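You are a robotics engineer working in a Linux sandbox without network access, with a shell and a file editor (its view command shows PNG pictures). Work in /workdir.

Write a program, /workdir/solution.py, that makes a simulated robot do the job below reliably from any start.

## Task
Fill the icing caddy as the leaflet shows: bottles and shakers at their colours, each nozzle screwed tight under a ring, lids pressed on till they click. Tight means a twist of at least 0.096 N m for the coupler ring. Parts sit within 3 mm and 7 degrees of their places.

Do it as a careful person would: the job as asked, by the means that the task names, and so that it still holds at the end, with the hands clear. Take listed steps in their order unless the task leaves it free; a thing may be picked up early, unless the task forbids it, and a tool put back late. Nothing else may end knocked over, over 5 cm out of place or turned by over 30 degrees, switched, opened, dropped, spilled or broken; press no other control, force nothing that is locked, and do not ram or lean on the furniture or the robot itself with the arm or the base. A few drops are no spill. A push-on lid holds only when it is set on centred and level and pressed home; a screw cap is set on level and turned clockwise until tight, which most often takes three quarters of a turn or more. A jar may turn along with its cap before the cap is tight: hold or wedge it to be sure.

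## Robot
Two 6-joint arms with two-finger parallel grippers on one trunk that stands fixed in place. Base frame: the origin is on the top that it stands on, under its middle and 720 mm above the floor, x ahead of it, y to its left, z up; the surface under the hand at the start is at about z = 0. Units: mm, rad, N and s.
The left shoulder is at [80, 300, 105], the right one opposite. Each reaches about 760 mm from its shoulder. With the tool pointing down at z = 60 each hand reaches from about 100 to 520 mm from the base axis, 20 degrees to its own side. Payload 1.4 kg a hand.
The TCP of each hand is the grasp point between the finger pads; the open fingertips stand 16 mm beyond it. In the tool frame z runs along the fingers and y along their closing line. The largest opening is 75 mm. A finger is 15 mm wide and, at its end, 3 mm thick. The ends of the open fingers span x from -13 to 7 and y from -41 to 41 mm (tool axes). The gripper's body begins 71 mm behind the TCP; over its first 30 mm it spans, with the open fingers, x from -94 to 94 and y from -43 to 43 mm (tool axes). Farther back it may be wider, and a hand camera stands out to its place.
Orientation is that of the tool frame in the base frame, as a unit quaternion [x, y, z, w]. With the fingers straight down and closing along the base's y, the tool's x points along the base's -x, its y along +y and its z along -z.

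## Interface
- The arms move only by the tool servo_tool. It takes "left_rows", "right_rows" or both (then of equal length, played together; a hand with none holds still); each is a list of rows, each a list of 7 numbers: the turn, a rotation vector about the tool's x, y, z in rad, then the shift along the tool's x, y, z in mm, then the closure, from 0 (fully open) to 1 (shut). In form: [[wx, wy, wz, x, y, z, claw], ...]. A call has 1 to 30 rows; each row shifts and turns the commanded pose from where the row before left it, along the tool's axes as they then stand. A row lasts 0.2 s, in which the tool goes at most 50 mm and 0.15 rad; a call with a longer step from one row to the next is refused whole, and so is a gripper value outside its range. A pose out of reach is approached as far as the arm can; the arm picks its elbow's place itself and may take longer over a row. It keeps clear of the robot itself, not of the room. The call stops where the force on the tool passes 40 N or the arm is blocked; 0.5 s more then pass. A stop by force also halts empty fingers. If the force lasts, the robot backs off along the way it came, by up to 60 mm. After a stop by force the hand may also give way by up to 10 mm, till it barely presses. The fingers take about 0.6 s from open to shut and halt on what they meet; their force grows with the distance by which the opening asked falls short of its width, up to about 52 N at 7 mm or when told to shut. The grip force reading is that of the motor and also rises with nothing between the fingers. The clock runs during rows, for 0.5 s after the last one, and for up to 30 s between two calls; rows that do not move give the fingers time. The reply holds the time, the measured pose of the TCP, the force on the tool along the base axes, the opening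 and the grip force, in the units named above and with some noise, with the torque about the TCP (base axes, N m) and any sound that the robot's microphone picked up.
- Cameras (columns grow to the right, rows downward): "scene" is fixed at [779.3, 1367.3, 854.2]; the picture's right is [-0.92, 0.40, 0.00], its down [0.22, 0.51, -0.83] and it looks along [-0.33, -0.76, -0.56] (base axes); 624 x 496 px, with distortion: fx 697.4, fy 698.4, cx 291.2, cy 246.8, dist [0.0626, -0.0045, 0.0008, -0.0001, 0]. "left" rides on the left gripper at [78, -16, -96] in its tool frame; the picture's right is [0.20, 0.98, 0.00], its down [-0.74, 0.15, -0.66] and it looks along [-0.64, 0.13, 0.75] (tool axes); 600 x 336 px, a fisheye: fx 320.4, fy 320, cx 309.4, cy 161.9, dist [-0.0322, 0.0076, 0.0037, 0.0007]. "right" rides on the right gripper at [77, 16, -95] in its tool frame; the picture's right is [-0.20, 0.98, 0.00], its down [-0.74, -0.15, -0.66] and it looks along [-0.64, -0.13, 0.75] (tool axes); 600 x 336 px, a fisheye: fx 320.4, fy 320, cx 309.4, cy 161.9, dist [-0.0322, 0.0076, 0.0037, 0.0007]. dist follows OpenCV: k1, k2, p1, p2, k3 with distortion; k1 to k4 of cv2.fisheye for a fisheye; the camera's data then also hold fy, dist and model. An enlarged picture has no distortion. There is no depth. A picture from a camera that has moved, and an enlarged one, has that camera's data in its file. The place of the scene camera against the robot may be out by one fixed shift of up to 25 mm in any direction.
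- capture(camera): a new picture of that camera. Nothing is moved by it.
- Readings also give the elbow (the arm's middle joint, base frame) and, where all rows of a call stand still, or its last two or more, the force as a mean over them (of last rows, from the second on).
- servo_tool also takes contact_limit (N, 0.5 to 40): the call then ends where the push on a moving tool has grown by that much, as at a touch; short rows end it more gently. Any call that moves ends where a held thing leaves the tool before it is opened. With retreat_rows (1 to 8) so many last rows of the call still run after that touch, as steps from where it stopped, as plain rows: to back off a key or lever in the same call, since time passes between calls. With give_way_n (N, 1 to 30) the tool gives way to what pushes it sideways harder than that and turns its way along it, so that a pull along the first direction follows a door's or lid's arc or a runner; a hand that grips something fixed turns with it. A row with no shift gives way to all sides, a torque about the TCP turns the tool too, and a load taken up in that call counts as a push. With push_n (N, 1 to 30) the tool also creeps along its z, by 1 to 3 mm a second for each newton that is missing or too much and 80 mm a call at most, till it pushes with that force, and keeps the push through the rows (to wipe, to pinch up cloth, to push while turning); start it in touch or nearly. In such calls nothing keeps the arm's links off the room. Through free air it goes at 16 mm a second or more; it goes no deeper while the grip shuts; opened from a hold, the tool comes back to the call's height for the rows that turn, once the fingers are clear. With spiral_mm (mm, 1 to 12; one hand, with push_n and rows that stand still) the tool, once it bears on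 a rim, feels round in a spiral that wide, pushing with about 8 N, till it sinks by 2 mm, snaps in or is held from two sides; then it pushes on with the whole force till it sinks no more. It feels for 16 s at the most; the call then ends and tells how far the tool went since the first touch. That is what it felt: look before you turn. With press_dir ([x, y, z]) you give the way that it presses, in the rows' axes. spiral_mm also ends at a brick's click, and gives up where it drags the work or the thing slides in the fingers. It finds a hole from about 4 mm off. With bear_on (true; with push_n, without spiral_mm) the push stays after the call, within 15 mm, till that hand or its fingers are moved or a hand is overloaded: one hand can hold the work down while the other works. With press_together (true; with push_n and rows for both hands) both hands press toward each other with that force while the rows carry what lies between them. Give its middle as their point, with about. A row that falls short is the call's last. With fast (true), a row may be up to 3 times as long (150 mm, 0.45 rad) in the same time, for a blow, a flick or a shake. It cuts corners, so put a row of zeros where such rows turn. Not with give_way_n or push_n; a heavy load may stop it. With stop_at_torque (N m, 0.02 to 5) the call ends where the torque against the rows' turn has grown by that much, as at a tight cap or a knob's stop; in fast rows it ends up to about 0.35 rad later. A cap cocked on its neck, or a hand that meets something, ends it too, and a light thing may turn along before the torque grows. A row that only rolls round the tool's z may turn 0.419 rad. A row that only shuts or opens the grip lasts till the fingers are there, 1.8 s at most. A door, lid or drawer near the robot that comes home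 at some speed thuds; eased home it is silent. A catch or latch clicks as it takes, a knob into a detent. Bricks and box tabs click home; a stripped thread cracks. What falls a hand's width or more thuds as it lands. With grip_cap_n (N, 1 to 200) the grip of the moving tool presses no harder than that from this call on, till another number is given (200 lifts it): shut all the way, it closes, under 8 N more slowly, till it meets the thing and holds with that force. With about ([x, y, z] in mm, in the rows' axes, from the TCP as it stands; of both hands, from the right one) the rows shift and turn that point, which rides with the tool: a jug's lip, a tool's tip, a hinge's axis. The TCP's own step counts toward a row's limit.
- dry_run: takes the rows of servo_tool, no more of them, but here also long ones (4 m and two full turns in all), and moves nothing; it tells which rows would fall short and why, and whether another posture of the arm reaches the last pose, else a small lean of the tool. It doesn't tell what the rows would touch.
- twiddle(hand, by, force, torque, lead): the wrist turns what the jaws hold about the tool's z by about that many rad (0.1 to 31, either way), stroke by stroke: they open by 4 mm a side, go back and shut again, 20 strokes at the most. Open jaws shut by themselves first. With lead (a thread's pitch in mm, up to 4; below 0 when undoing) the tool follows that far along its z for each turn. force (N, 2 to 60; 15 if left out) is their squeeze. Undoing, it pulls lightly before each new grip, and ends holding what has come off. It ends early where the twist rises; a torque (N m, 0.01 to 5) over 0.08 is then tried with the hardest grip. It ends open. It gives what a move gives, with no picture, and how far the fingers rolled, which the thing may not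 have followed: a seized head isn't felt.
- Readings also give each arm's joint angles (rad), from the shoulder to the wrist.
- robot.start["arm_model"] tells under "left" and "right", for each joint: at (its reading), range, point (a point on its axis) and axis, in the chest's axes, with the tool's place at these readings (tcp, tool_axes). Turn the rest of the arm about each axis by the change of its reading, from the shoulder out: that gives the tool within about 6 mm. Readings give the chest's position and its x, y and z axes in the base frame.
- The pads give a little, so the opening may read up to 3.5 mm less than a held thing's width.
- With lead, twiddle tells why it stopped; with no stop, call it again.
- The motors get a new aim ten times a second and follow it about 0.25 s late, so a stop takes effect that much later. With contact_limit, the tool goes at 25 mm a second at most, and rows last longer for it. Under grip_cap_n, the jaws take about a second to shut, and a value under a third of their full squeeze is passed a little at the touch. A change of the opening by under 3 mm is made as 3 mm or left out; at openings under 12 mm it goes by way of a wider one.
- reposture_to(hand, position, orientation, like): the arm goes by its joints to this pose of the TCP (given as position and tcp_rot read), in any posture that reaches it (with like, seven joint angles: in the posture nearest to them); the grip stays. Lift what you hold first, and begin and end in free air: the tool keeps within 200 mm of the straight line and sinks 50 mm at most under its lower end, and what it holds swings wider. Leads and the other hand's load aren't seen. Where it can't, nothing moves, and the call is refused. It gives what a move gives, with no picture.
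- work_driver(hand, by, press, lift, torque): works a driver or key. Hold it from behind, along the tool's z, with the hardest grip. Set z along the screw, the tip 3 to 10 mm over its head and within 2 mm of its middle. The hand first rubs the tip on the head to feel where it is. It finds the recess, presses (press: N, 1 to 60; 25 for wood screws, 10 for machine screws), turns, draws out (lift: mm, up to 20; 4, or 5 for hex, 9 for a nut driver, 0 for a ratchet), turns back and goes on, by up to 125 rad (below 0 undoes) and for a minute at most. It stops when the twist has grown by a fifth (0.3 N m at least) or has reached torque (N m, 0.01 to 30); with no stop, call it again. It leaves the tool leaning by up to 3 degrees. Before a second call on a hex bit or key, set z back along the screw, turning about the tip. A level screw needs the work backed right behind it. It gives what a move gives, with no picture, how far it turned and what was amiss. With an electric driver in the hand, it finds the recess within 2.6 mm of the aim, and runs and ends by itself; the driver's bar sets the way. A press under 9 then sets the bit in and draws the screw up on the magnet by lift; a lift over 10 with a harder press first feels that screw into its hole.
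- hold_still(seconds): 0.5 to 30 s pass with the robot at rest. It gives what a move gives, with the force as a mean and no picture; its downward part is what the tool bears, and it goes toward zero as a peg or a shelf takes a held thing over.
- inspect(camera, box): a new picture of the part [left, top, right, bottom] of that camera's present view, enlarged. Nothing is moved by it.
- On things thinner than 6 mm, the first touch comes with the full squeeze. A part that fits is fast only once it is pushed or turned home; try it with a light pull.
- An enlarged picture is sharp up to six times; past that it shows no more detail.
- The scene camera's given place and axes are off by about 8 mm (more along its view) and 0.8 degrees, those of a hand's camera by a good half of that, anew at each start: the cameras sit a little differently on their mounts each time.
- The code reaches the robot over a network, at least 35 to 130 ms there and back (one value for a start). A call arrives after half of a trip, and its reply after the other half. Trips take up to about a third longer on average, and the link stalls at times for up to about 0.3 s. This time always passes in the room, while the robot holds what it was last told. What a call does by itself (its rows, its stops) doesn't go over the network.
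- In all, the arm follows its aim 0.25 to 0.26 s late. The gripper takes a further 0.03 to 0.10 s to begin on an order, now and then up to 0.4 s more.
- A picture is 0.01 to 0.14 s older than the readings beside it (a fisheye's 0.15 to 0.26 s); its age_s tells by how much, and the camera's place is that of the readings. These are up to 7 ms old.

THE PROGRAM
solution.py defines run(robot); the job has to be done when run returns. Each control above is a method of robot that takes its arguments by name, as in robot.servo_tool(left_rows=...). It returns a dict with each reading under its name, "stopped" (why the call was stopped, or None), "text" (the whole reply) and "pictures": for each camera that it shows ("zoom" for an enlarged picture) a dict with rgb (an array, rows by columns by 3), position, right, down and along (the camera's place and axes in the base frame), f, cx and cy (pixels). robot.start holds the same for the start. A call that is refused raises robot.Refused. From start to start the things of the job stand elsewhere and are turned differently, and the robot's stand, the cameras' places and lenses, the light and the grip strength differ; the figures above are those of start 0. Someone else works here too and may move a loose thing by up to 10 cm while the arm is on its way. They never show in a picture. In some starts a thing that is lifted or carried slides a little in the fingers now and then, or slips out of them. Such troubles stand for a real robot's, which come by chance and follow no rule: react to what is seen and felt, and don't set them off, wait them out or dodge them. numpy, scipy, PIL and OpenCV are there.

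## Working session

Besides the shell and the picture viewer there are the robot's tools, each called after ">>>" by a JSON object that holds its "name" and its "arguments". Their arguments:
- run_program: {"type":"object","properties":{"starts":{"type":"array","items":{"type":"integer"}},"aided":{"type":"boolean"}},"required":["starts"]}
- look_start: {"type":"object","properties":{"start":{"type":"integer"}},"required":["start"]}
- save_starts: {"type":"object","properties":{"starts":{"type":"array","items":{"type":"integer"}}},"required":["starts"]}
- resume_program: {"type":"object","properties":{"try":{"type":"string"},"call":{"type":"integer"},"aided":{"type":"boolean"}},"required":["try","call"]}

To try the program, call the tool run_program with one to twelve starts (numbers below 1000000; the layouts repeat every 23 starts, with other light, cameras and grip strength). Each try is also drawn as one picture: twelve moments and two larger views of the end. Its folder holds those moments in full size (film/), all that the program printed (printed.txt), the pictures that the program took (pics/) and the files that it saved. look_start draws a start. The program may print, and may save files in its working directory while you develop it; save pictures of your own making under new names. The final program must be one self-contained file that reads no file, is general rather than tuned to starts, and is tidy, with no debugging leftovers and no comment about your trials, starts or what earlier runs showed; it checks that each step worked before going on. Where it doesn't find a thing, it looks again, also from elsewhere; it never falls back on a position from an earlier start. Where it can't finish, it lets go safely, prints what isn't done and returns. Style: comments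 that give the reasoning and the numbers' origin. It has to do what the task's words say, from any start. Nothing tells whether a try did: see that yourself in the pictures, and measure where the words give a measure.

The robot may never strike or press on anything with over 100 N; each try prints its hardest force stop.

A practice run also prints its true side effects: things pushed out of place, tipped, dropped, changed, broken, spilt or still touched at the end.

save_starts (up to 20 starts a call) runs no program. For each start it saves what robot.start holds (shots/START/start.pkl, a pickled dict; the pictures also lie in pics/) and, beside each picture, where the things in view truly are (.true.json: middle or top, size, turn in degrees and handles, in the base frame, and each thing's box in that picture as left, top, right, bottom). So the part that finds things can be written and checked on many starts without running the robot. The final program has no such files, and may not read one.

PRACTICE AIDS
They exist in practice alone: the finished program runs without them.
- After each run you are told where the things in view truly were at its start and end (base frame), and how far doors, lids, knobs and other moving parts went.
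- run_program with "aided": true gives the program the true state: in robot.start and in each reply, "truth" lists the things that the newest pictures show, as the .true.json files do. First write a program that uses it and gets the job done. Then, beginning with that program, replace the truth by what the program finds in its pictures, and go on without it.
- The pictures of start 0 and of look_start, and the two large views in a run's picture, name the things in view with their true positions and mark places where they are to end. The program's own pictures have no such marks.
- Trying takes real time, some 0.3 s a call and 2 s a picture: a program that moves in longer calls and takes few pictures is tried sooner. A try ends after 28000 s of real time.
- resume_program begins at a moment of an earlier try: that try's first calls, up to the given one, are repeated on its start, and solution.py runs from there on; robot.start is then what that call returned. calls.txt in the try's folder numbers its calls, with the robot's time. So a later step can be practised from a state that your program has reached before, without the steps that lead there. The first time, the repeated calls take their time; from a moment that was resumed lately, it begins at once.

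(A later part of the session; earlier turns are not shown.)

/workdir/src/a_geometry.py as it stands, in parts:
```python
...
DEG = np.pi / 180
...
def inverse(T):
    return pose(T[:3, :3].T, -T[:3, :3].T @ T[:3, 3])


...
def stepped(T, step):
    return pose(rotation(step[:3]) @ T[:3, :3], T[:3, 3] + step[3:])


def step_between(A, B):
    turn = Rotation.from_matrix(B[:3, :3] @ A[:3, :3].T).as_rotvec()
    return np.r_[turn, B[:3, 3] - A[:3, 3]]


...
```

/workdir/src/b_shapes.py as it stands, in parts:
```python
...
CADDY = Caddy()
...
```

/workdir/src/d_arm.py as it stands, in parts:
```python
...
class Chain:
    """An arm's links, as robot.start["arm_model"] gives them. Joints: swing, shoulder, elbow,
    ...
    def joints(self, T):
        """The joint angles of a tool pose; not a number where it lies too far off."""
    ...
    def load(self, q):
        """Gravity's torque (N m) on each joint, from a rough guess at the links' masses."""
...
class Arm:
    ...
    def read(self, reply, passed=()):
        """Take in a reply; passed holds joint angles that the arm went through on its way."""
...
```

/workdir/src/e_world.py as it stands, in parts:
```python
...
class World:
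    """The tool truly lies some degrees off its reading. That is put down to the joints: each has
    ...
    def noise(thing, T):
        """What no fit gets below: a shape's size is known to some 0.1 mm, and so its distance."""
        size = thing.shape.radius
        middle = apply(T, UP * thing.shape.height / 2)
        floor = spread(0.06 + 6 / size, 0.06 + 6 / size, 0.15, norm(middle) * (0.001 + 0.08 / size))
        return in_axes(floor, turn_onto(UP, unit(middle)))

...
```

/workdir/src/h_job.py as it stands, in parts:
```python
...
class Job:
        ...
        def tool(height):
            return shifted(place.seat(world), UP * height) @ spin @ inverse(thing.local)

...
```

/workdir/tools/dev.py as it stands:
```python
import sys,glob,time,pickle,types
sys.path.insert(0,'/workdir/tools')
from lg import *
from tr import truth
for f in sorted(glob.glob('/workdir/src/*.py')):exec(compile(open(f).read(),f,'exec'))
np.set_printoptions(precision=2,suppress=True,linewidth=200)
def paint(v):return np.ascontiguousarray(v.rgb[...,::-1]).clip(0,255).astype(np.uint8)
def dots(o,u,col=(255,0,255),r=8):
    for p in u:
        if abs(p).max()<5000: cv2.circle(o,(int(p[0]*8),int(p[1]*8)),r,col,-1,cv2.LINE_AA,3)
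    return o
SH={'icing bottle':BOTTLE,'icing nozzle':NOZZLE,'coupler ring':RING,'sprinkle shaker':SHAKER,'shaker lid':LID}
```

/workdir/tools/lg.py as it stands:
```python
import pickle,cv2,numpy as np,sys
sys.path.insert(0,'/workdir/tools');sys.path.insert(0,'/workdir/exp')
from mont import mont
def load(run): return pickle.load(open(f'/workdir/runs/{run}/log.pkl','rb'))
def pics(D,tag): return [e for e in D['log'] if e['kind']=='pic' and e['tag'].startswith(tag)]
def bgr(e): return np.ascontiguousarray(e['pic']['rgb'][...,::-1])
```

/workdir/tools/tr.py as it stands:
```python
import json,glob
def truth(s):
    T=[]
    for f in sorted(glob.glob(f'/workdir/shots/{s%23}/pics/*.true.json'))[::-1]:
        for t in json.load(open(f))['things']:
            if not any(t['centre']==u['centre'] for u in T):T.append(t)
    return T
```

View /workdir/v/a.png

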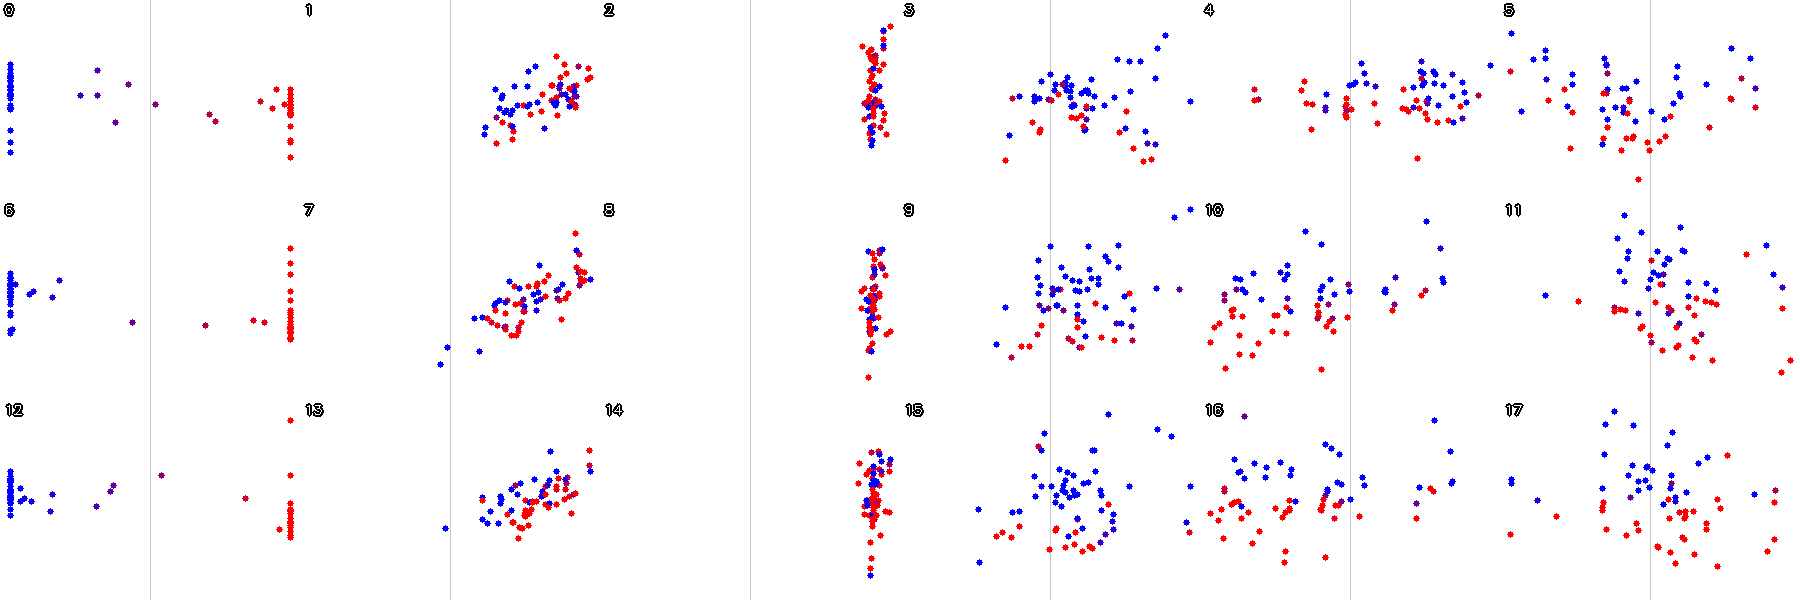

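```bash
cd /workdir && grep -E "fit (Caddy|Board|Grip)" runs/013_start7/log.txt | cut -c1-80 | awk '$5>0.05' | head -40; echo;  grep -E "fit (Caddy|Board|Grip)" runs/013_start8/log.txt | cut -c1-80 | awk '$5>0.05'| head -40; grep -E "found bottle" runs/013_start8/log.txt
```

```text
2   fit Gripper 0.77 1.00 rot [0.  0.  0.4] xyz [-1.6  2.   6.6]
6   fit Caddy 0.85 1.00 rot [0.5 0.5 0.5] xyz [ 2.6 -4.1 -3.5]
8   fit Board 0.73 0.38 rot [-0.  -1.2  1. ] xyz [-2.8 -1.   0.8]
22   fit Caddy 0.82 0.28 rot [ 0.3  0.1 -0.1] xyz [-0.5 -1.3 -2.5]
22   fit Board 0.76 0.25 rot [0.1 0.3 0.6] xyz [ 4.5 -2.3  0.9]
37   fit Caddy 0.79 0.47 rot [-0.4 -0.3  0.1] xyz [-0.8  3.9  2.6]
37   fit Board 0.94 0.19 rot [ 0.2 -0.   0.1] xyz [ 0.2 -1.8 -1.8]
45   fit Caddy 0.72 0.11 rot [-1.  -0.9  0.3] xyz [1.8 0.1 2.7]
45   fit Board 0.94 0.19 rot [-0.5 -0.4  1.1] xyz [ 7.1 -3.2  1.5]
51   fit Caddy 0.17 0.27 rot [ 0.7 -0.1  0. ] xyz [-1.  -5.9 -3.7]
51   fit Board 0.19 0.21 rot [ 1.   0.8 -0.9] xyz [ 1.1 -1.8 -0.7]
58   fit Board 0.87 0.10 rot [ 0.  -0.3  0. ] xyz [-3.1 -0.6  0.3]
68   fit Board 0.83 0.13 rot [ 0.4 -0.2 -0.5] xyz [-3.5  1.  -2. ]
80   fit Board 0.86 0.22 rot [ 0.3 -0.   0.4] xyz [ 0.3 -1.8 -0.8]
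93   fit Caddy 0.15 0.25 rot [ 0.4 -0.2  0.2] xyz [-1.4 -1.5  0.1]

2   fit Gripper 0.75 0.98 rot [ 0.1 -0.   0.4] xyz [ 2.3 -2.4  4.2]
6   fit Caddy 0.90 0.98 rot [ 0.1 -0.3 -0.6] xyz [-6.2  5.5  1.4]
8   fit Board 0.73 0.34 rot [-0.  -0.3  2.4] xyz [ 1.2 15.9  3.1]
29   fit Caddy 0.88 0.24 rot [-0.1  0.3 -0.1] xyz [0.8 3.  1.6]
29   fit Board 0.89 0.29 rot [ 0.4  0.3 -0.3] xyz [-1.7 -5.2 -0.1]
38   fit Caddy 0.82 0.72 rot [-1.  -0.1  0.4] xyz [2.2 4.9 6.6]
38   fit Board 0.97 0.22 rot [-0.1 -0.  -0.4] xyz [-1.8  2.6  0.4]
45   fit Caddy 0.78 0.55 rot [0.2 0.2 0.2] xyz [ 1.9 -0.5 -1.6]
45   fit Board 0.96 0.22 rot [ 0.2 -0.1 -0. ] xyz [-1.2 -1.4 -2.5]
53   fit Board 0.93 0.19 rot [-0.  -0.3  0.2] xyz [-1.   1.   1.4]
59   fit Board 0.87 0.13 rot [ 0.  -0.7  0.2] xyz [-1.8  2.8  4.1]
66   fit Board 0.85 0.13 rot [0.  0.6 0. ] xyz [ 5.7  1.2 -2.5]
71   fit Board 0.81 0.24 rot [-0.2  0.   0.5] xyz [1.5 3.9 1.8]
9 found bottle [678.5 546.   48.9] 0 0.76 [55. 79. 26.]
11 found bottle [584.  471.6  48.9] 0 0.77 [81. 45. 38.]
21 found bottle [659.3 410.3  48.9] 0 0.86 [44. 58. 68.]
72 found bottle [708.7 475.8  49.1] 0 0.75 [88. 45. 17.]
```

```bash
cd /workdir && cat > exp/k2.py <<'EOF'
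exec(open('tools/dev.py').read())
from scipy.optimize import least_squares
for s in (7,8,4):
    D=pickle.load(open(f'runs/014_start{s}/cal.pkl','rb'));L=D['L'];ch=Chain(D['side']);Q=np.array([l['q'] for l in L]);PL=np.array([l['play'] for l in L]);G=np.array([ch.load(q) for q in Q])
    th=types.SimpleNamespace(shape=CADDY);sl=np.array([.1,.1,.1,.15,.15,.25])*DEG*.7
    WW=[]
    for l,q in zip(L,Q):
        w=np.linalg.cholesky(np.linalg.inv(np.linalg.inv(l['H'])+World.noise(th,l['T']))).T
        Jq=np.array([step_between(inverse(ch.tool(q)@D['mount'])@D['caddy'],inverse(ch.tool(q+1e-5*e)@D['mount'])@D['caddy'])/1e-5 for e in np.eye(6)]).T
        Cq=np.linalg.inv(Jq.T@w.T@w@Jq)+np.diag(sl**2);WW.append(np.linalg.cholesky(np.linalg.inv(Cq)).T)
    WW=np.array(WW);TS=np.array([l['T'] for l in L])
    for mode in ('','z','s','zs','l','b','q','zsq','m','f'):
        def res(x):
            y=x[27:]
            C=stepped(D['caddy'],np.r_[0,0,x[0]/300,x[1],x[2],y[0]*3*('z' in mode)]);M=stepped(D['mount'],np.r_[x[3:6]/300,x[6:9]*(6 if 'm' in mode else 1)])
            E=(x[9:15]+G*x[15:21]*.5-PL*x[21:27]+('q' in mode)*(Q-[0,.5,1.3,1.3,0,0])*y[9:15])*DEG
            c=Chain(D['side'])
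            if 'l' in mode:c.UPPER+=y[2]*2;c.FORE+=y[3]*2;c.WRIST+=y[4]*2
            if 'b' in mode:C=stepped(C,np.r_[y[5:7]*DEG*.5,0,0,0,0])
            T=TS.copy();T[:,:3,3]*=1+y[1]*.01*('s' in mode)
            if 'f' in mode:T[:,2,3]*=1+y[7]*.01
            r=c.joints(C@np.linalg.inv(T)@inverse(M))-Q-E
            return np.r_[np.einsum('nij,nj->ni',WW,r).ravel(),x[3:6]/2,x[6:9]/.7,x[9:27]/2.5,y]
        o=least_squares(res,np.zeros(42),method='lm');print(s,mode.ljust(4),int((o.fun**2).sum()),o.x[27:][np.abs(o.x[27:])>1e-3].round(2),'off',o.x[9:15].round(1),'flex',(o.x[15:21]/2).round(2),'M',o.x[3:9].round(1))
EOF
export OPENBLAS_NUM_THREADS=1; timeout 500 python3 exp/k2.py; grep -l "kit board" shots/*/pics/*.true.json | head -3
```

```text
7      564 [] off [ 0.   1.3 -1.8 -2.1  0.2  0.4] flex [ 0.   -0.06  0.26  0.4   0.54 -0.51] M [ 1.1 -1.7  0.7  1.8  0.1 -2.2]
7 z    564 [0.19] off [-0.   1.2 -1.9 -2.   0.2  0.4] flex [ 0.   -0.06  0.26  0.38  0.49 -0.52] M [ 1.  -1.7  0.6  1.8  0.1 -2.4]
7 s    473 [-1.49] off [-0.   0.4  1.  -2.8  0.3  0.4] flex [ 0.   -0.04 -0.02  0.57  0.78 -0.52] M [ 0.9 -1.7  0.9  0.1 -0.2 -1.9]
7 zs   472 [ 0.37 -1.5 ] off [ 0.   0.4  0.8 -2.7  0.3  0.4] flex [ 0.   -0.04 -0.01  0.54  0.68 -0.54] M [ 0.9 -1.6  0.9  0.1 -0.2 -2.1]
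7 l    470 [2.34 1.24 0.86] off [-0.   0.7 -0.1 -2.6  0.3  0.4] flex [ 0.   -0.06  0.11  0.41  0.72 -0.59] M [ 1.  -1.6  0.7  1.9  0.1 -1.4]
7 b    408 [-0.72  1.87] off [-0.   1.  -2.7 -1.7  0.9  0.3] flex [0.   0.01 0.39 0.39 0.62 0.19] M [ 1.2 -1.3  0.1  1.9  0.3 -2.6]
7 q    478 [-0.22  1.65  0.8   0.37 -0.54  0.04] off [-0.   3.  -2.2 -2.   0.2  0.4] flex [ 0.   -0.23  0.22  0.4  -0.68 -0.69] M [ 0.9 -1.6  0.6  1.7  0.1 -1.9]
7 zsq  455 [ 0.32 -1.52 -0.37  1.54 -0.02  0.01 -0.57  0.06] off [-0.   2.5 -0.7 -2.6  0.2  0.4] flex [ 0.   -0.26  0.24  0.38 -0.76 -0.67] M [ 0.8 -1.8  0.8 -0.  -0.2 -2. ]
7 m    543 [] off [ 0.   1.3 -1.4 -2.3  0.3  0.5] flex [ 0.   -0.06  0.2   0.33  0.24 -0.55] M [ 1.  -1.8  0.1  0.3 -0.  -0.5]
7 f    554 [-0.64] off [ 0.   1.3 -1.  -2.2  0.3  0.3] flex [ 0.   -0.08  0.14  0.44  0.48 -0.57] M [ 0.9 -1.7  0.8  0.9 -0.1 -1.7]
8      621 [] off [-0.   0.2 -1.5  1.3 -1.6  0.5] flex [ 0.    0.03  0.27  0.97  1.04 -0.33] M [ 0.5 -0.8 -0.6  1.1  0.  -0.2]
8 z    619 [-0.31] off [ 0.   0.2 -1.3  1.2 -1.6  0.5] flex [ 0.    0.02  0.26  1.01  1.11 -0.3 ] M [ 0.5 -0.9 -0.6  1.1  0.   0. ]
8 s    566 [-0.99] off [ 0.  -0.2 -0.5  1.  -1.6  0.5] flex [ 0.    0.04  0.21  1.03  1.07 -0.3 ] M [ 0.5 -0.8 -0.5  0.1  0.2  0.7]
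8 zs   566 [ 0.03 -0.99] off [-0.  -0.2 -0.5  1.  -1.6  0.5] flex [ 0.    0.04  0.21  1.03  1.06 -0.3 ] M [ 0.5 -0.8 -0.5  0.1  0.2  0.7]
8 l    575 [1.18 1.17 0.27] off [ 0.  -0.2 -0.6  1.1 -1.6  0.5] flex [ 0.    0.04  0.21  0.97  0.96 -0.34] M [ 0.5 -0.7 -0.5  1.3 -0.   0.8]
8 b    617 [-0.03  0.38] off [ 0.   0.3 -1.5  1.5 -1.5  0.5] flex [ 0.    0.03  0.26  0.97  1.31 -0.34] M [ 0.5 -0.8 -0.6  1.1  0.  -0.2]
8 q    578 [ 0.22  0.52  0.52 -0.01 -0.58 -0.01] off [ 0.   0.5 -1.6  1.6 -1.6  0.4] flex [ 0.    0.01  0.22  0.88 -0.63 -0.21] M [ 0.4 -0.9 -0.4  1.2 -0.   0.8]
8 zsq  554 [ 0.86 -1.34  0.09  0.43 -0.25 -0.57 -0.6   0.02] off [-0.   0.1 -0.6  1.4 -1.6  0.5] flex [ 0.   -0.03  0.21  0.71 -0.75 -0.21] M [ 0.4 -1.  -0.6 -0.3  0.2  0.9]
8 m    618 [] off [-0.   0.2 -1.4  1.3 -1.6  0.4] flex [ 0.    0.03  0.27  0.97  1.03 -0.32] M [ 0.5 -0.9  0.   0.2  0.  -0. ]
8 f    611 [-0.64] off [-0.   0.2 -1.1  1.3 -1.6  0.5] flex [ 0.    0.02  0.22  0.98  1.   -0.35] M [ 0.6 -0.8 -0.6  0.2  0.2  0.6]
4      622 [] off [-0.   0.2 -2.4 -2.8  0.2  0.8] flex [ 0.    0.01  0.41  0.29  0.46 -0.23] M [-0.6  1.1 -0.3  0.2  0.1 -1.2]
4 z    615 [-0.66] off [-0.   0.3 -2.2 -3.1  0.3  0.9] flex [ 0.    0.01  0.42  0.32  0.63 -0.18] M [-0.7  1.1 -0.3  0.3  0.1 -0.7]
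4 s    582 [-0.88] off [ 0.  -0.2 -1.2 -3.1  0.2  0.9] flex [ 0.    0.02  0.28  0.41  0.52 -0.18] M [-0.6  1.2 -0.2 -0.7  0.2 -0.5]
4 zs   580 [-0.36 -0.84] off [ 0.  -0.1 -1.1 -3.3  0.2  0.9] flex [ 0.    0.02  0.3   0.43  0.61 -0.15] M [-0.6  1.2 -0.2 -0.7  0.2 -0.3]
4 l    582 [ 0.74  1.5  -0.16] off [ 0.  -0.3 -0.9 -3.   0.2  0.9] flex [ 0.    0.03  0.22  0.39  0.37 -0.26] M [-0.5  1.3 -0.3  0.3  0.1 -0.3]
4 b    616 [-0.27  0.19] off [ 0.   0.2 -2.2 -2.8  0.4  0.8] flex [ 0.    0.01  0.35  0.31  0.55 -0.17] M [-0.5  1.1 -0.4  0.2  0.1 -1.3]
4 q    591 [ 0.16  0.06  0.4  -0.18 -0.42 -0.01] off [-0.   0.  -2.  -2.6  0.2  0.8] flex [ 0.    0.04  0.25  0.2  -0.73 -0.1 ] M [-0.7  1.1 -0.3  0.3  0.1 -0.3]
4 zsq  572 [ 0.4  -1.21  0.03  0.1  -0.26 -0.51 -0.46  0.02] off [ 0.  -0.2 -1.1 -3.   0.2  0.9] flex [ 0.   -0.01  0.29  0.14 -0.83 -0.06] M [-0.7  1.  -0.2 -1.1  0.2 -0.3]
4 m    619 [] off [ 0.   0.1 -2.3 -2.9  0.2  0.8] flex [ 0.    0.01  0.4   0.27  0.39 -0.25] M [-0.6  1.1  0.1  0.   0.  -0.2]
4 f    608 [-0.79] off [-0.   0.1 -1.8 -2.9  0.2  0.9] flex [ 0.    0.    0.33  0.3   0.42 -0.28] M [-0.5  1.2 -0.4 -0.9  0.3 -0.3]
```

```bash
cd /workdir && wc -l src/*.py exp/*.py tools/*.py && ls runs
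```

```text
   134 src/a_geometry.py
   221 src/b_shapes.py
    44 src/bb_kinds.py
   222 src/c_vision.py
   178 src/d_arm.py
   173 src/e_world.py
    81 src/ee_room.py
    95 src/ef_pilot.py
   246 src/f_eyes.py
    97 src/g_plan.py
   223 src/h_job.py
    51 exp/a1.py
    20 exp/a2.py
    18 exp/a3.py
    37 exp/a4.py
    72 exp/base.py
    40 exp/devlog.py
    34 exp/e1.py
    42 exp/e2.py
    33 exp/e3.py
    26 exp/e4.py
    28 exp/e5.py
    14 exp/e6.py
    23 exp/e7.py
    43 exp/f1.py
    57 exp/g1.py
    16 exp/g2.py
    26 exp/h1.py
    21 exp/h2.py
    17 exp/h3.py
    20 exp/h4.py
    23 exp/h5.py
    10 exp/h6.py
    16 exp/h7.py
    33 exp/k1.py
    24 exp/k2.py
    20 exp/m1.py
    20 exp/shapes0.py
    12 exp/t1.py
    14 exp/t2.py
     5 exp/t3.py
    20 exp/t4.py
    65 exp/vis0.py
     3 tools/build.py
    12 tools/dev.py
     6 tools/lg.py
    15 tools/mont.py
    23 tools/replay.py
     7 tools/tr.py
  2680 total
003_start2
004_start3
005_start3
006_start20
007_start2
007_start3
007_start8
008_start2
008_start3
009_start0
009_start2
009_start3
010_start2
010_start3
011_start0
011_start2
012_start0
012_start14
012_start18
012_start2
012_start5
012_start7
013_start7
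013_start8
014_start4
014_start7
014_start8
```

```bash
cd /workdir && cat src/a_geometry.py src/b_shapes.py src/bb_kinds.py
```

```text
import itertools

import cv2
import numpy as np
from scipy.ndimage import gaussian_filter1d, minimum_filter
from scipy.optimize import linear_sum_assignment
from scipy.spatial.transform import Rotation

cv2.setNumThreads(1)  # the pictures are small, and the room's clock runs on processor time

# ---------------------------------------------------------------------------------------------
# Geometry. A pose is a 4 x 4 matrix; lengths are in mm and angles in rad. A "step" is a small
# change of a pose: a rotation vector about the pose's own origin, then a shift (parent's axes).
# ---------------------------------------------------------------------------------------------
DEG = np.pi / 180
UP = np.array([0.0, 0.0, 1.0])


def dot(a, b):
    return np.einsum("...i,...i->...", a, b)


def norm(v):
    return np.sqrt(dot(v, v))


def unit(v):
    v = np.asarray(v, float)
    return v / np.maximum(norm(v), 1e-12)[..., None]


def wrap(angle, period=2 * np.pi):
    return (angle + period / 2) % period - period / 2


def bearing(v):
    return np.arctan2(v[1], v[0])


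def heading(angle):
    return np.array([np.cos(angle), np.sin(angle), 0.0])


def rotation(vector):
    return cv2.Rodrigues(np.asarray(vector, float))[0]


def about(axis, angle):
    """Rotation about coordinate axis 0, 1 or 2; the angle may be an array."""
    c, s = np.cos(angle), np.sin(angle)
    i, j = (axis + 1) % 3, (axis + 2) % 3
    R = np.zeros(np.shape(angle) + (3, 3))
    R[..., axis, axis] = 1
    R[..., i, i], R[..., i, j], R[..., j, i], R[..., j, j] = c, -s, s, c
    return R


def turn_onto(a, b):
    """The least rotation that takes the unit vector a onto b."""
    axis = np.cross(a, b)
    if norm(axis) < 1e-9:
        axis = np.cross(a, [0.6, 0.8, 0.0] if abs(a[2]) > 0.5 else UP)
    return rotation(unit(axis) * np.arctan2(norm(np.cross(a, b)), a @ b))


def pose(R=np.eye(3), p=(0.0, 0.0, 0.0)):
    R, p = np.asarray(R), np.asarray(p)
    T = np.zeros(np.broadcast_shapes(R.shape[:-2], p.shape[:-1]) + (4, 4))
    T[..., :3, :3], T[..., :3, 3], T[..., 3, 3] = R, p, 1
    return T


def inverse(T):
    return pose(T[:3, :3].T, -T[:3, :3].T @ T[:3, 3])


def apply(T, points):
    """Points moved by a pose, or by each of an array of poses."""
    shift = T[:3, 3] if T.ndim == 2 else T[..., None, :3, 3]
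    return np.asarray(points, float) @ np.swapaxes(T[..., :3, :3], -1, -2) + shift


def shifted(T, shift):
    T = T.copy()
    T[..., :3, 3] += shift
    return T


def stepped(T, step):
    return pose(rotation(step[:3]) @ T[:3, :3], T[:3, 3] + step[3:])


def step_between(A, B):
    turn = Rotation.from_matrix(B[:3, :3] @ A[:3, :3].T).as_rotvec()
    return np.r_[turn, B[:3, 3] - A[:3, 3]]


def lean(T):
    """Angle between a pose's z axis and the vertical."""
    return np.arccos(np.clip(T[2, 2], -1, 1))


def spread(tilt=0.0, spin=0.0, across=0.0, height=0.0):
    """Covariance of a step from its standard deviations, in degrees and mm."""
    return np.diag(np.square([tilt * DEG, tilt * DEG, spin * DEG, across, across, height]))


def in_axes(covariance, R):
    """A step's covariance after its axes have been turned by R."""
    B = np.kron(np.eye(2), R)
    return B @ covariance @ B.T


def box_distance(points, half):
    d = np.abs(points) - half
    return norm(np.maximum(d, 0)) + np.minimum(d.max(-1), 0)


def segment_distance(points, a, b):
    t = np.clip(dot(points - a, b - a) / dot(b - a, b - a), 0, 1)
    return norm(points - a - t[..., None] * (b - a))


def polygon_distance(points, corners):
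    """Signed distance of plane points from a polygon, negative inside."""
    distance = np.full(points.shape[:-1], np.inf)
    inside = np.zeros(points.shape[:-1], bool)
    x, y = points[..., 0], points[..., 1]
    for a, b in zip(corners, np.roll(corners, -1, 0)):
        distance = np.minimum(distance, segment_distance(points, a, b))
        if a[1] != b[1]:
            crossing = a[0] + (y - a[1]) * (b[0] - a[0]) / (b[1] - a[1])
            inside ^= ((a[1] > y) != (b[1] > y)) & (x < crossing)
    return np.where(inside, -distance, distance)
# ---------------------------------------------------------------------------------------------
# Shapes. Each has its foot at the origin and gives its signed distance, and its outline as seen
# from an eye (points with tangents).
# ---------------------------------------------------------------------------------------------
def line(a, b, pitch=2.0):
    a, b = np.asarray(a, float), np.asarray(b, float)
    count = max(1, round(norm(b - a) / pitch))
    along = (np.arange(count)[:, None] + 0.5) / count
    return a + along * (b - a), np.tile(unit(b - a), (count, 1))


def circle(radius, centre, count):
    a = np.arange(count) * 2 * np.pi / count
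    out = np.c_[np.cos(a), np.sin(a), 0 * a]
    return centre + radius * out, np.cross(UP, out)


def joined(edges):
    return tuple(np.concatenate(part) for part in zip(*edges))


class Solid:
    @property
    def size(self):
        """The radius of a ball round the shape's middle that holds it."""
        return np.hypot(self.radius, self.height / 2)

    def outline(self, eye):
        """The edges that the body does not hide itself."""
        points, tangents = self.edges(eye)
        way = np.geomspace(1, self.height + self.radius, 20)[:, None]
        sight = points[:, None] + unit(eye - points)[:, None] * way
        free = self.distance(sight).min(1) > -0.25
        return points[free], tangents[free]


class Turned(Solid):
    """A body of revolution. The profile (r, z) runs outward along the foot, up, and inward.

    Rims show where they stand against the background; those named as creases show all round,
    and so do the painted marks (circles as radius and centre).
    """

    CELL = 0.2  # mm between the entries of the distance table

    def __init__(self, profile, creases=(), marks=()):
        self.profile = profile = np.array(profile, float)
        self.radius, self.height = profile.max(0)
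        sides = unit(np.roll(profile, -1, 0) - profile)
        normals = sides[:, ::-1] * [1, -1]
        self.walls = [(a, b, n) for a, b, n in zip(profile, profile[1:], normals)
                      if n[0] > 0.3 and norm(b - a) > 3]
        rims = []
        for i, (r, z) in enumerate(profile):
            if r > 0:
                points, tangents = circle(r, UP * z, int(16 + 2 * r))
                out = np.cross(tangents, UP)
                faces = np.stack([out * n[0] + UP * n[1] for n in (normals[i - 1], normals[i])], 1)
                rims.append((points, tangents, faces, np.full(len(points), i in creases)))
        for r, centre in marks:
            points, tangents = circle(r, np.array(centre), int(4 + 3 * r))
            rims.append((points, tangents, np.tile(UP, (len(points), 2, 1)),
                         np.ones(len(points), bool)))
        self.rims = joined(rims)
        self.skin = self.rims[0]
        r, z = np.meshgrid(np.arange(0, self.radius + 4, self.CELL),
                           np.arange(-4, self.height + 4, self.CELL), indexing="ij")
        across_axis = np.where(profile * [1, 0] + [0, 1] == 0, -20, profile)
        self.table = polygon_distance(np.stack([r, z], -1), across_axis)

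    def distance(self, points):
        at = np.stack([np.hypot(points[..., 0], points[..., 1]), points[..., 2] + 4], -1) / self.CELL
        cell = np.clip(np.round(at), 0, np.array(self.table.shape) - 1).astype(int)
        beyond = np.maximum(norm(at - cell) - 1, 0) * self.CELL
        return self.table[cell[..., 0], cell[..., 1]] + beyond

    def edges(self, eye):
        points, tangents, faces, crease = self.rims
        facing = np.einsum("nki,ni->nk", faces, eye - points) > 0
        shows = (facing[:, 0] != facing[:, 1]) | (crease & facing[:, 0])
        edges = [(points[shows], tangents[shows])]
        for a, b, n in self.walls:  # a cone's two lines that the sight grazes
            cosine = (a[0] - n[1] / n[0] * (eye[2] - a[1])) / max(np.hypot(*eye[:2]), 1e-6)
            for side in (-1, 1) if abs(cosine) < 1 else ():
                out = heading(bearing(eye) + side * np.arccos(cosine))
                edges.append(line(out * a[0] + UP * a[1], out * b[0] + UP * b[1]))
        return joined(edges)


class Bottle(Solid):
    """A square body with rounded edges under a turned neck."""

    def __init__(self, width, shoulder, rounding, neck):
        self.neck, self.rounding, self.middle = neck, rounding, UP * shoulder / 2
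        self.core = np.array([width, width, shoulder]) / 2 - rounding
        self.radius, self.height = norm(self.core[:2]) + rounding, neck.height
        self.skin = np.vstack([neck.skin] + [rectangle(UP * z, (width / 2,) * 2, 4)[0]
                                             for z in np.linspace(0, shoulder, 4)])

    def distance(self, points):
        return np.minimum(box_distance(points - self.middle, self.core) - self.rounding,
                          self.neck.distance(points))

    def edges(self, eye):
        edges = [self.neck.edges(eye)]
        for axis, *signs in itertools.product(range(3), (-1, 1), (-1, 1)):
            way, quadrant = np.eye(3)[axis], np.insert(signs, axis, 0)
            middle = self.middle + quadrant * self.core
            out = unit(np.cross(way, eye - middle))
            out *= np.sign(out @ quadrant)
            if (out * quadrant).min() >= 0:  # the sight grazes this rounded edge
                middle = middle + self.rounding * out
                edges.append(line(middle - way * self.core, middle + way * self.core, 3))
        return joined(edges)


def rectangle(centre, half, pitch):
    corners = np.add(centre, np.array([[1, 1, 0], [-1, 1, 0], [-1, -1, 0], [1, -1, 0]]) * [*half, 0])
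    return joined([line(a, b, pitch) for a, b in zip(corners, np.roll(corners, -1, 0))])


class Board(Solid):
    """A flat slab of which the upper face's border shows."""

    def __init__(self, length, width, height):
        self.half = np.array([length, width, height]) / 2
        self.radius, self.height = norm(self.half[:2]), height
        self.border = rectangle(UP * height, self.half[:2], 7)

    def distance(self, points):
        return box_distance(points - UP * self.half, self.half)

    def outline(self, eye):
        return self.border


class Caddy(Board):
    """The block with a row of square pockets and a row of round ones, each above its label."""

    def __init__(self):
        super().__init__(263.3, 133.8, 24.0)
        self.floor, self.square, self.round = 4.0, 21.3, 17.25  # the pockets' floor and half widths
        self.squares = np.array([[x, 34.5, self.height] for x in (-97.5, -32.5, 32.5, 97.5)])
        self.rounds = np.array([[x, -30.5, self.height] for x in (-65, 0, 65)])
        self.labels = np.vstack([self.squares - [0, 31.0, 0], self.rounds - [0, 26.7, 0]])
        self.border = joined([self.border]
                             + [rectangle(p, (self.square,) * 2, 5) for p in self.squares]
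                             + [circle(self.round, p, 22) for p in self.rounds]
                             + [rectangle(p, (17.4, 5.65), 4) for p in self.labels])

    def distance(self, points):
        plan = points[..., None, :2]
        wall = np.minimum(np.abs(plan - self.squares[:, :2]).max(-1).min(-1) - self.square,
                          norm(plan - self.rounds[:, :2]).min(-1) - self.round)
        return np.maximum(super().distance(points), -np.maximum(wall, self.floor - points[..., 2]))


class Gripper(Solid):
    """The gripper in the tool's frame, as measured in the cameras' pictures."""

    TIP, FRONT = 16.0, 6.9  # the fingertips' z; the x of the fingers' straight side
    radius, height = 95.0, -90.0  # a ball round fingers and body, as for the other shapes
    # Corners of a finger, with y counted outward from the opening, and the edges that show.
    CORNERS = np.array([[6.77, 2.55, 16], [6.92, 7.25, -11.24], [6.6, 24.94, -53],
                        [-5.82, -0.18, 16], [-53.76, 2.24, -39], [6.23, 0.07, 16]])
    EDGES = ((0, 1), (1, 2), (3, 4), (5, 3))

    def __init__(self, opening):
        self.opening = opening

    @staticmethod
    def thickness(z):
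        return np.interp(z, [-53, -11.2, 16], [25, 7.25, 2.55])

    @staticmethod
    def back(z):
        return np.interp(z, [-52, -48, 16], [-88, -62, -5.8])

    def distance(self, points):
        x, y, z = np.moveaxis(points, -1, 0)
        y = np.abs(y) - self.opening / 2
        finger = np.max([-y, y - self.thickness(z), x - self.FRONT, 0.75 * (self.back(z) - x),
                         z - self.TIP, -75 - z], 0)
        return np.minimum(finger, box_distance(points - [-41, 0, -85], [50, 44, 16]))

    def outline(self, eye):
        edges = []
        for side, (i, j) in itertools.product((-1, 1), self.EDGES):
            a, b = (self.CORNERS[[i, j]] + [0, self.opening / 2, 0]) * [1, side, 1]
            edges.append(line(a + 0.08 * (b - a), b - 0.12 * (b - a), 2.5))
        return joined(edges)

    def balls(self, camera):
        """Balls (x, y, z, radius) that stand for the hand; the fingers are a skin of points."""
        balls = []
        for z in (16, 11, 5, -2, -11, -20, -30, -40, -51):
            across = np.linspace(self.back(z), self.FRONT, int(2 - self.back(z) / 6.5))
            skin = [(x, self.thickness(z)) for x in across] + [(x, 0) for x in across[[0, -1]]]
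            balls += [(x, side * (y + self.opening / 2), z, 0) for x, y in skin for side in (-1, 1)]
        balls += itertools.product(np.linspace(-80, -2, 5), (-32, -11, 11, 32), [-81], [13])
        balls += [(-44, 0, z, 31) for z in (-110, -135)]  # the roll motor
        lens = camera + [10, 0, -3]
        balls += [(*p, 7) for p in np.linspace([-16, 0, -118], lens, 8)] + [(*lens, 16)]
        return np.array(balls, float)


# The parts, with their sizes as measured in close pictures (their outer sizes are round numbers).
BOTTLE = Bottle(40, 62, 3.7, Turned(
    [(0, 62), (12.3, 62), (12.3, 77.5), (7.9, 77.5), (7.9, 84.5), (6.35, 86), (0, 86)],
    creases=[1], marks=[(5, (0, 0, 86))]))
NOZZLE = Turned([(0, 0), (11.77, 0), (11.77, 1.7), (9.68, 1.7), (9.68, 11), (3.6, 32), (0, 32)],
                creases=[1, 2, 3, 5], marks=[(2.3, (0, 0, 32))])
RING = Turned([(13, 0), (17.05, 0), (17.05, 15), (10.45, 15), (10.45, 11), (13, 11)],
              creases=[1, 2, 3])
SHAKER = Turned([(0, 0), (14.9, 0), (16, 1.1), (16, 42.7), (14.9, 43.8), (14, 43.8), (14, 49.6),
                 (11.6, 52), (0, 52)], creases=[5], marks=[(11.6, (0, 0, 52))])
LID = Turned([(0, 0), (17, 0), (17, 11.6), (15.6, 13), (0, 13)], creases=[1],
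             marks=[(1.65, UP * 13 + 7.1 * (k > 0) * heading(k * np.pi / 4)) for k in range(9)])
CADDY = Caddy()
MAT = Board(780, 300, 6)
PLATE = Board(72, 200, 14)  # under an arm's column
def laid(shape, tilt, turn):
    """The pose of a shape that leans by tilt toward the bearing turn (degrees) and touches z = 0."""
    T = pose(about(2, turn * DEG) @ about(1, tilt * DEG))
    return shifted(T, -UP * apply(T, shape.skin)[:, 2].min())


class Band:
    """A belt round a part by which it is held, from the height low up.

    tools holds the tool's poses in the part's frame, by pitch and by spin about the part's axis.
    At a pitch of 0 the fingers point along that axis; at a positive one the camera is uppermost.
    """

    def __init__(self, width, low, bite, pitches, spins=24):
        self.width, self.pitches = width, np.array(pitches) * DEG
        # The axis crosses the pads bite mm behind their ends, which are 12.6 mm wide.
        middle = low + np.maximum(bite * np.cos(self.pitches), 0) + 6.3 * np.abs(np.sin(self.pitches))
        R = about(1, np.pi + self.pitches)
        tools = pose(R, middle[:, None] * UP - R @ [0.5, 0, Gripper.TIP - bite])
        self.tools = pose(about(2, np.arange(spins) * 2 * np.pi / spins)) @ tools[:, None]


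class Kind:
    """A kind of part: how many there are, how one may rest, and where it is held."""

    def __init__(self, name, shape, count, paint, bands, tilts, rights, turns=(0,)):
        self.name, self.shape, self.count, self.bands = name, shape, count, bands
        self.paint = circle(paint[0], UP * paint[1], 16)[0]  # points that show its colour
        self.tilts = tilts  # the leans at which it rests when it does not stand, in degrees
        self.rights = rights  # let go at this lean, half of that at which it tips, it stands up
        self.standing = [laid(shape, 0, turn) for turn in turns]
        self.fallen = [[laid(shape, tilt, turn) for turn in range(0, 360, 15 if tilt < 180 else 360)]
                       for tilt in tilts]


PITCHES = [0] + [side * p for p in (7, 14, *range(21, 120, 7)) for side in (-1, 1)]
BOTTLES = Kind("bottle", BOTTLE, 4, (17, 52), [Band(40, 38, 12, PITCHES, 4),
                                               Band(24.6, 64.5, 6, range(-70, 30, 7))],
               [90], 8, range(0, 90, 15))
NOZZLES = Kind("nozzle", NOZZLE, 4, (3, 20), [Band(19.4, 3.8, 4.5, PITCHES)], [104.5], 25)
RINGS = Kind("ring", RING, 4, (14, 13), [Band(34.1, 3.5, 5, PITCHES + [140, -140])], [90, 180], 25)
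SHAKERS = Kind("shaker", SHAKER, 3, (8, 34), [Band(32, 26, 6, PITCHES)], [90], 8)
LIDS = Kind("lid", LID, 3, (12, 11), [Band(34, 3, 5, PITCHES + [140, -140])], [90, 180], 25, (0, 22))
KINDS = (BOTTLES, NOZZLES, RINGS, SHAKERS, LIDS)
```

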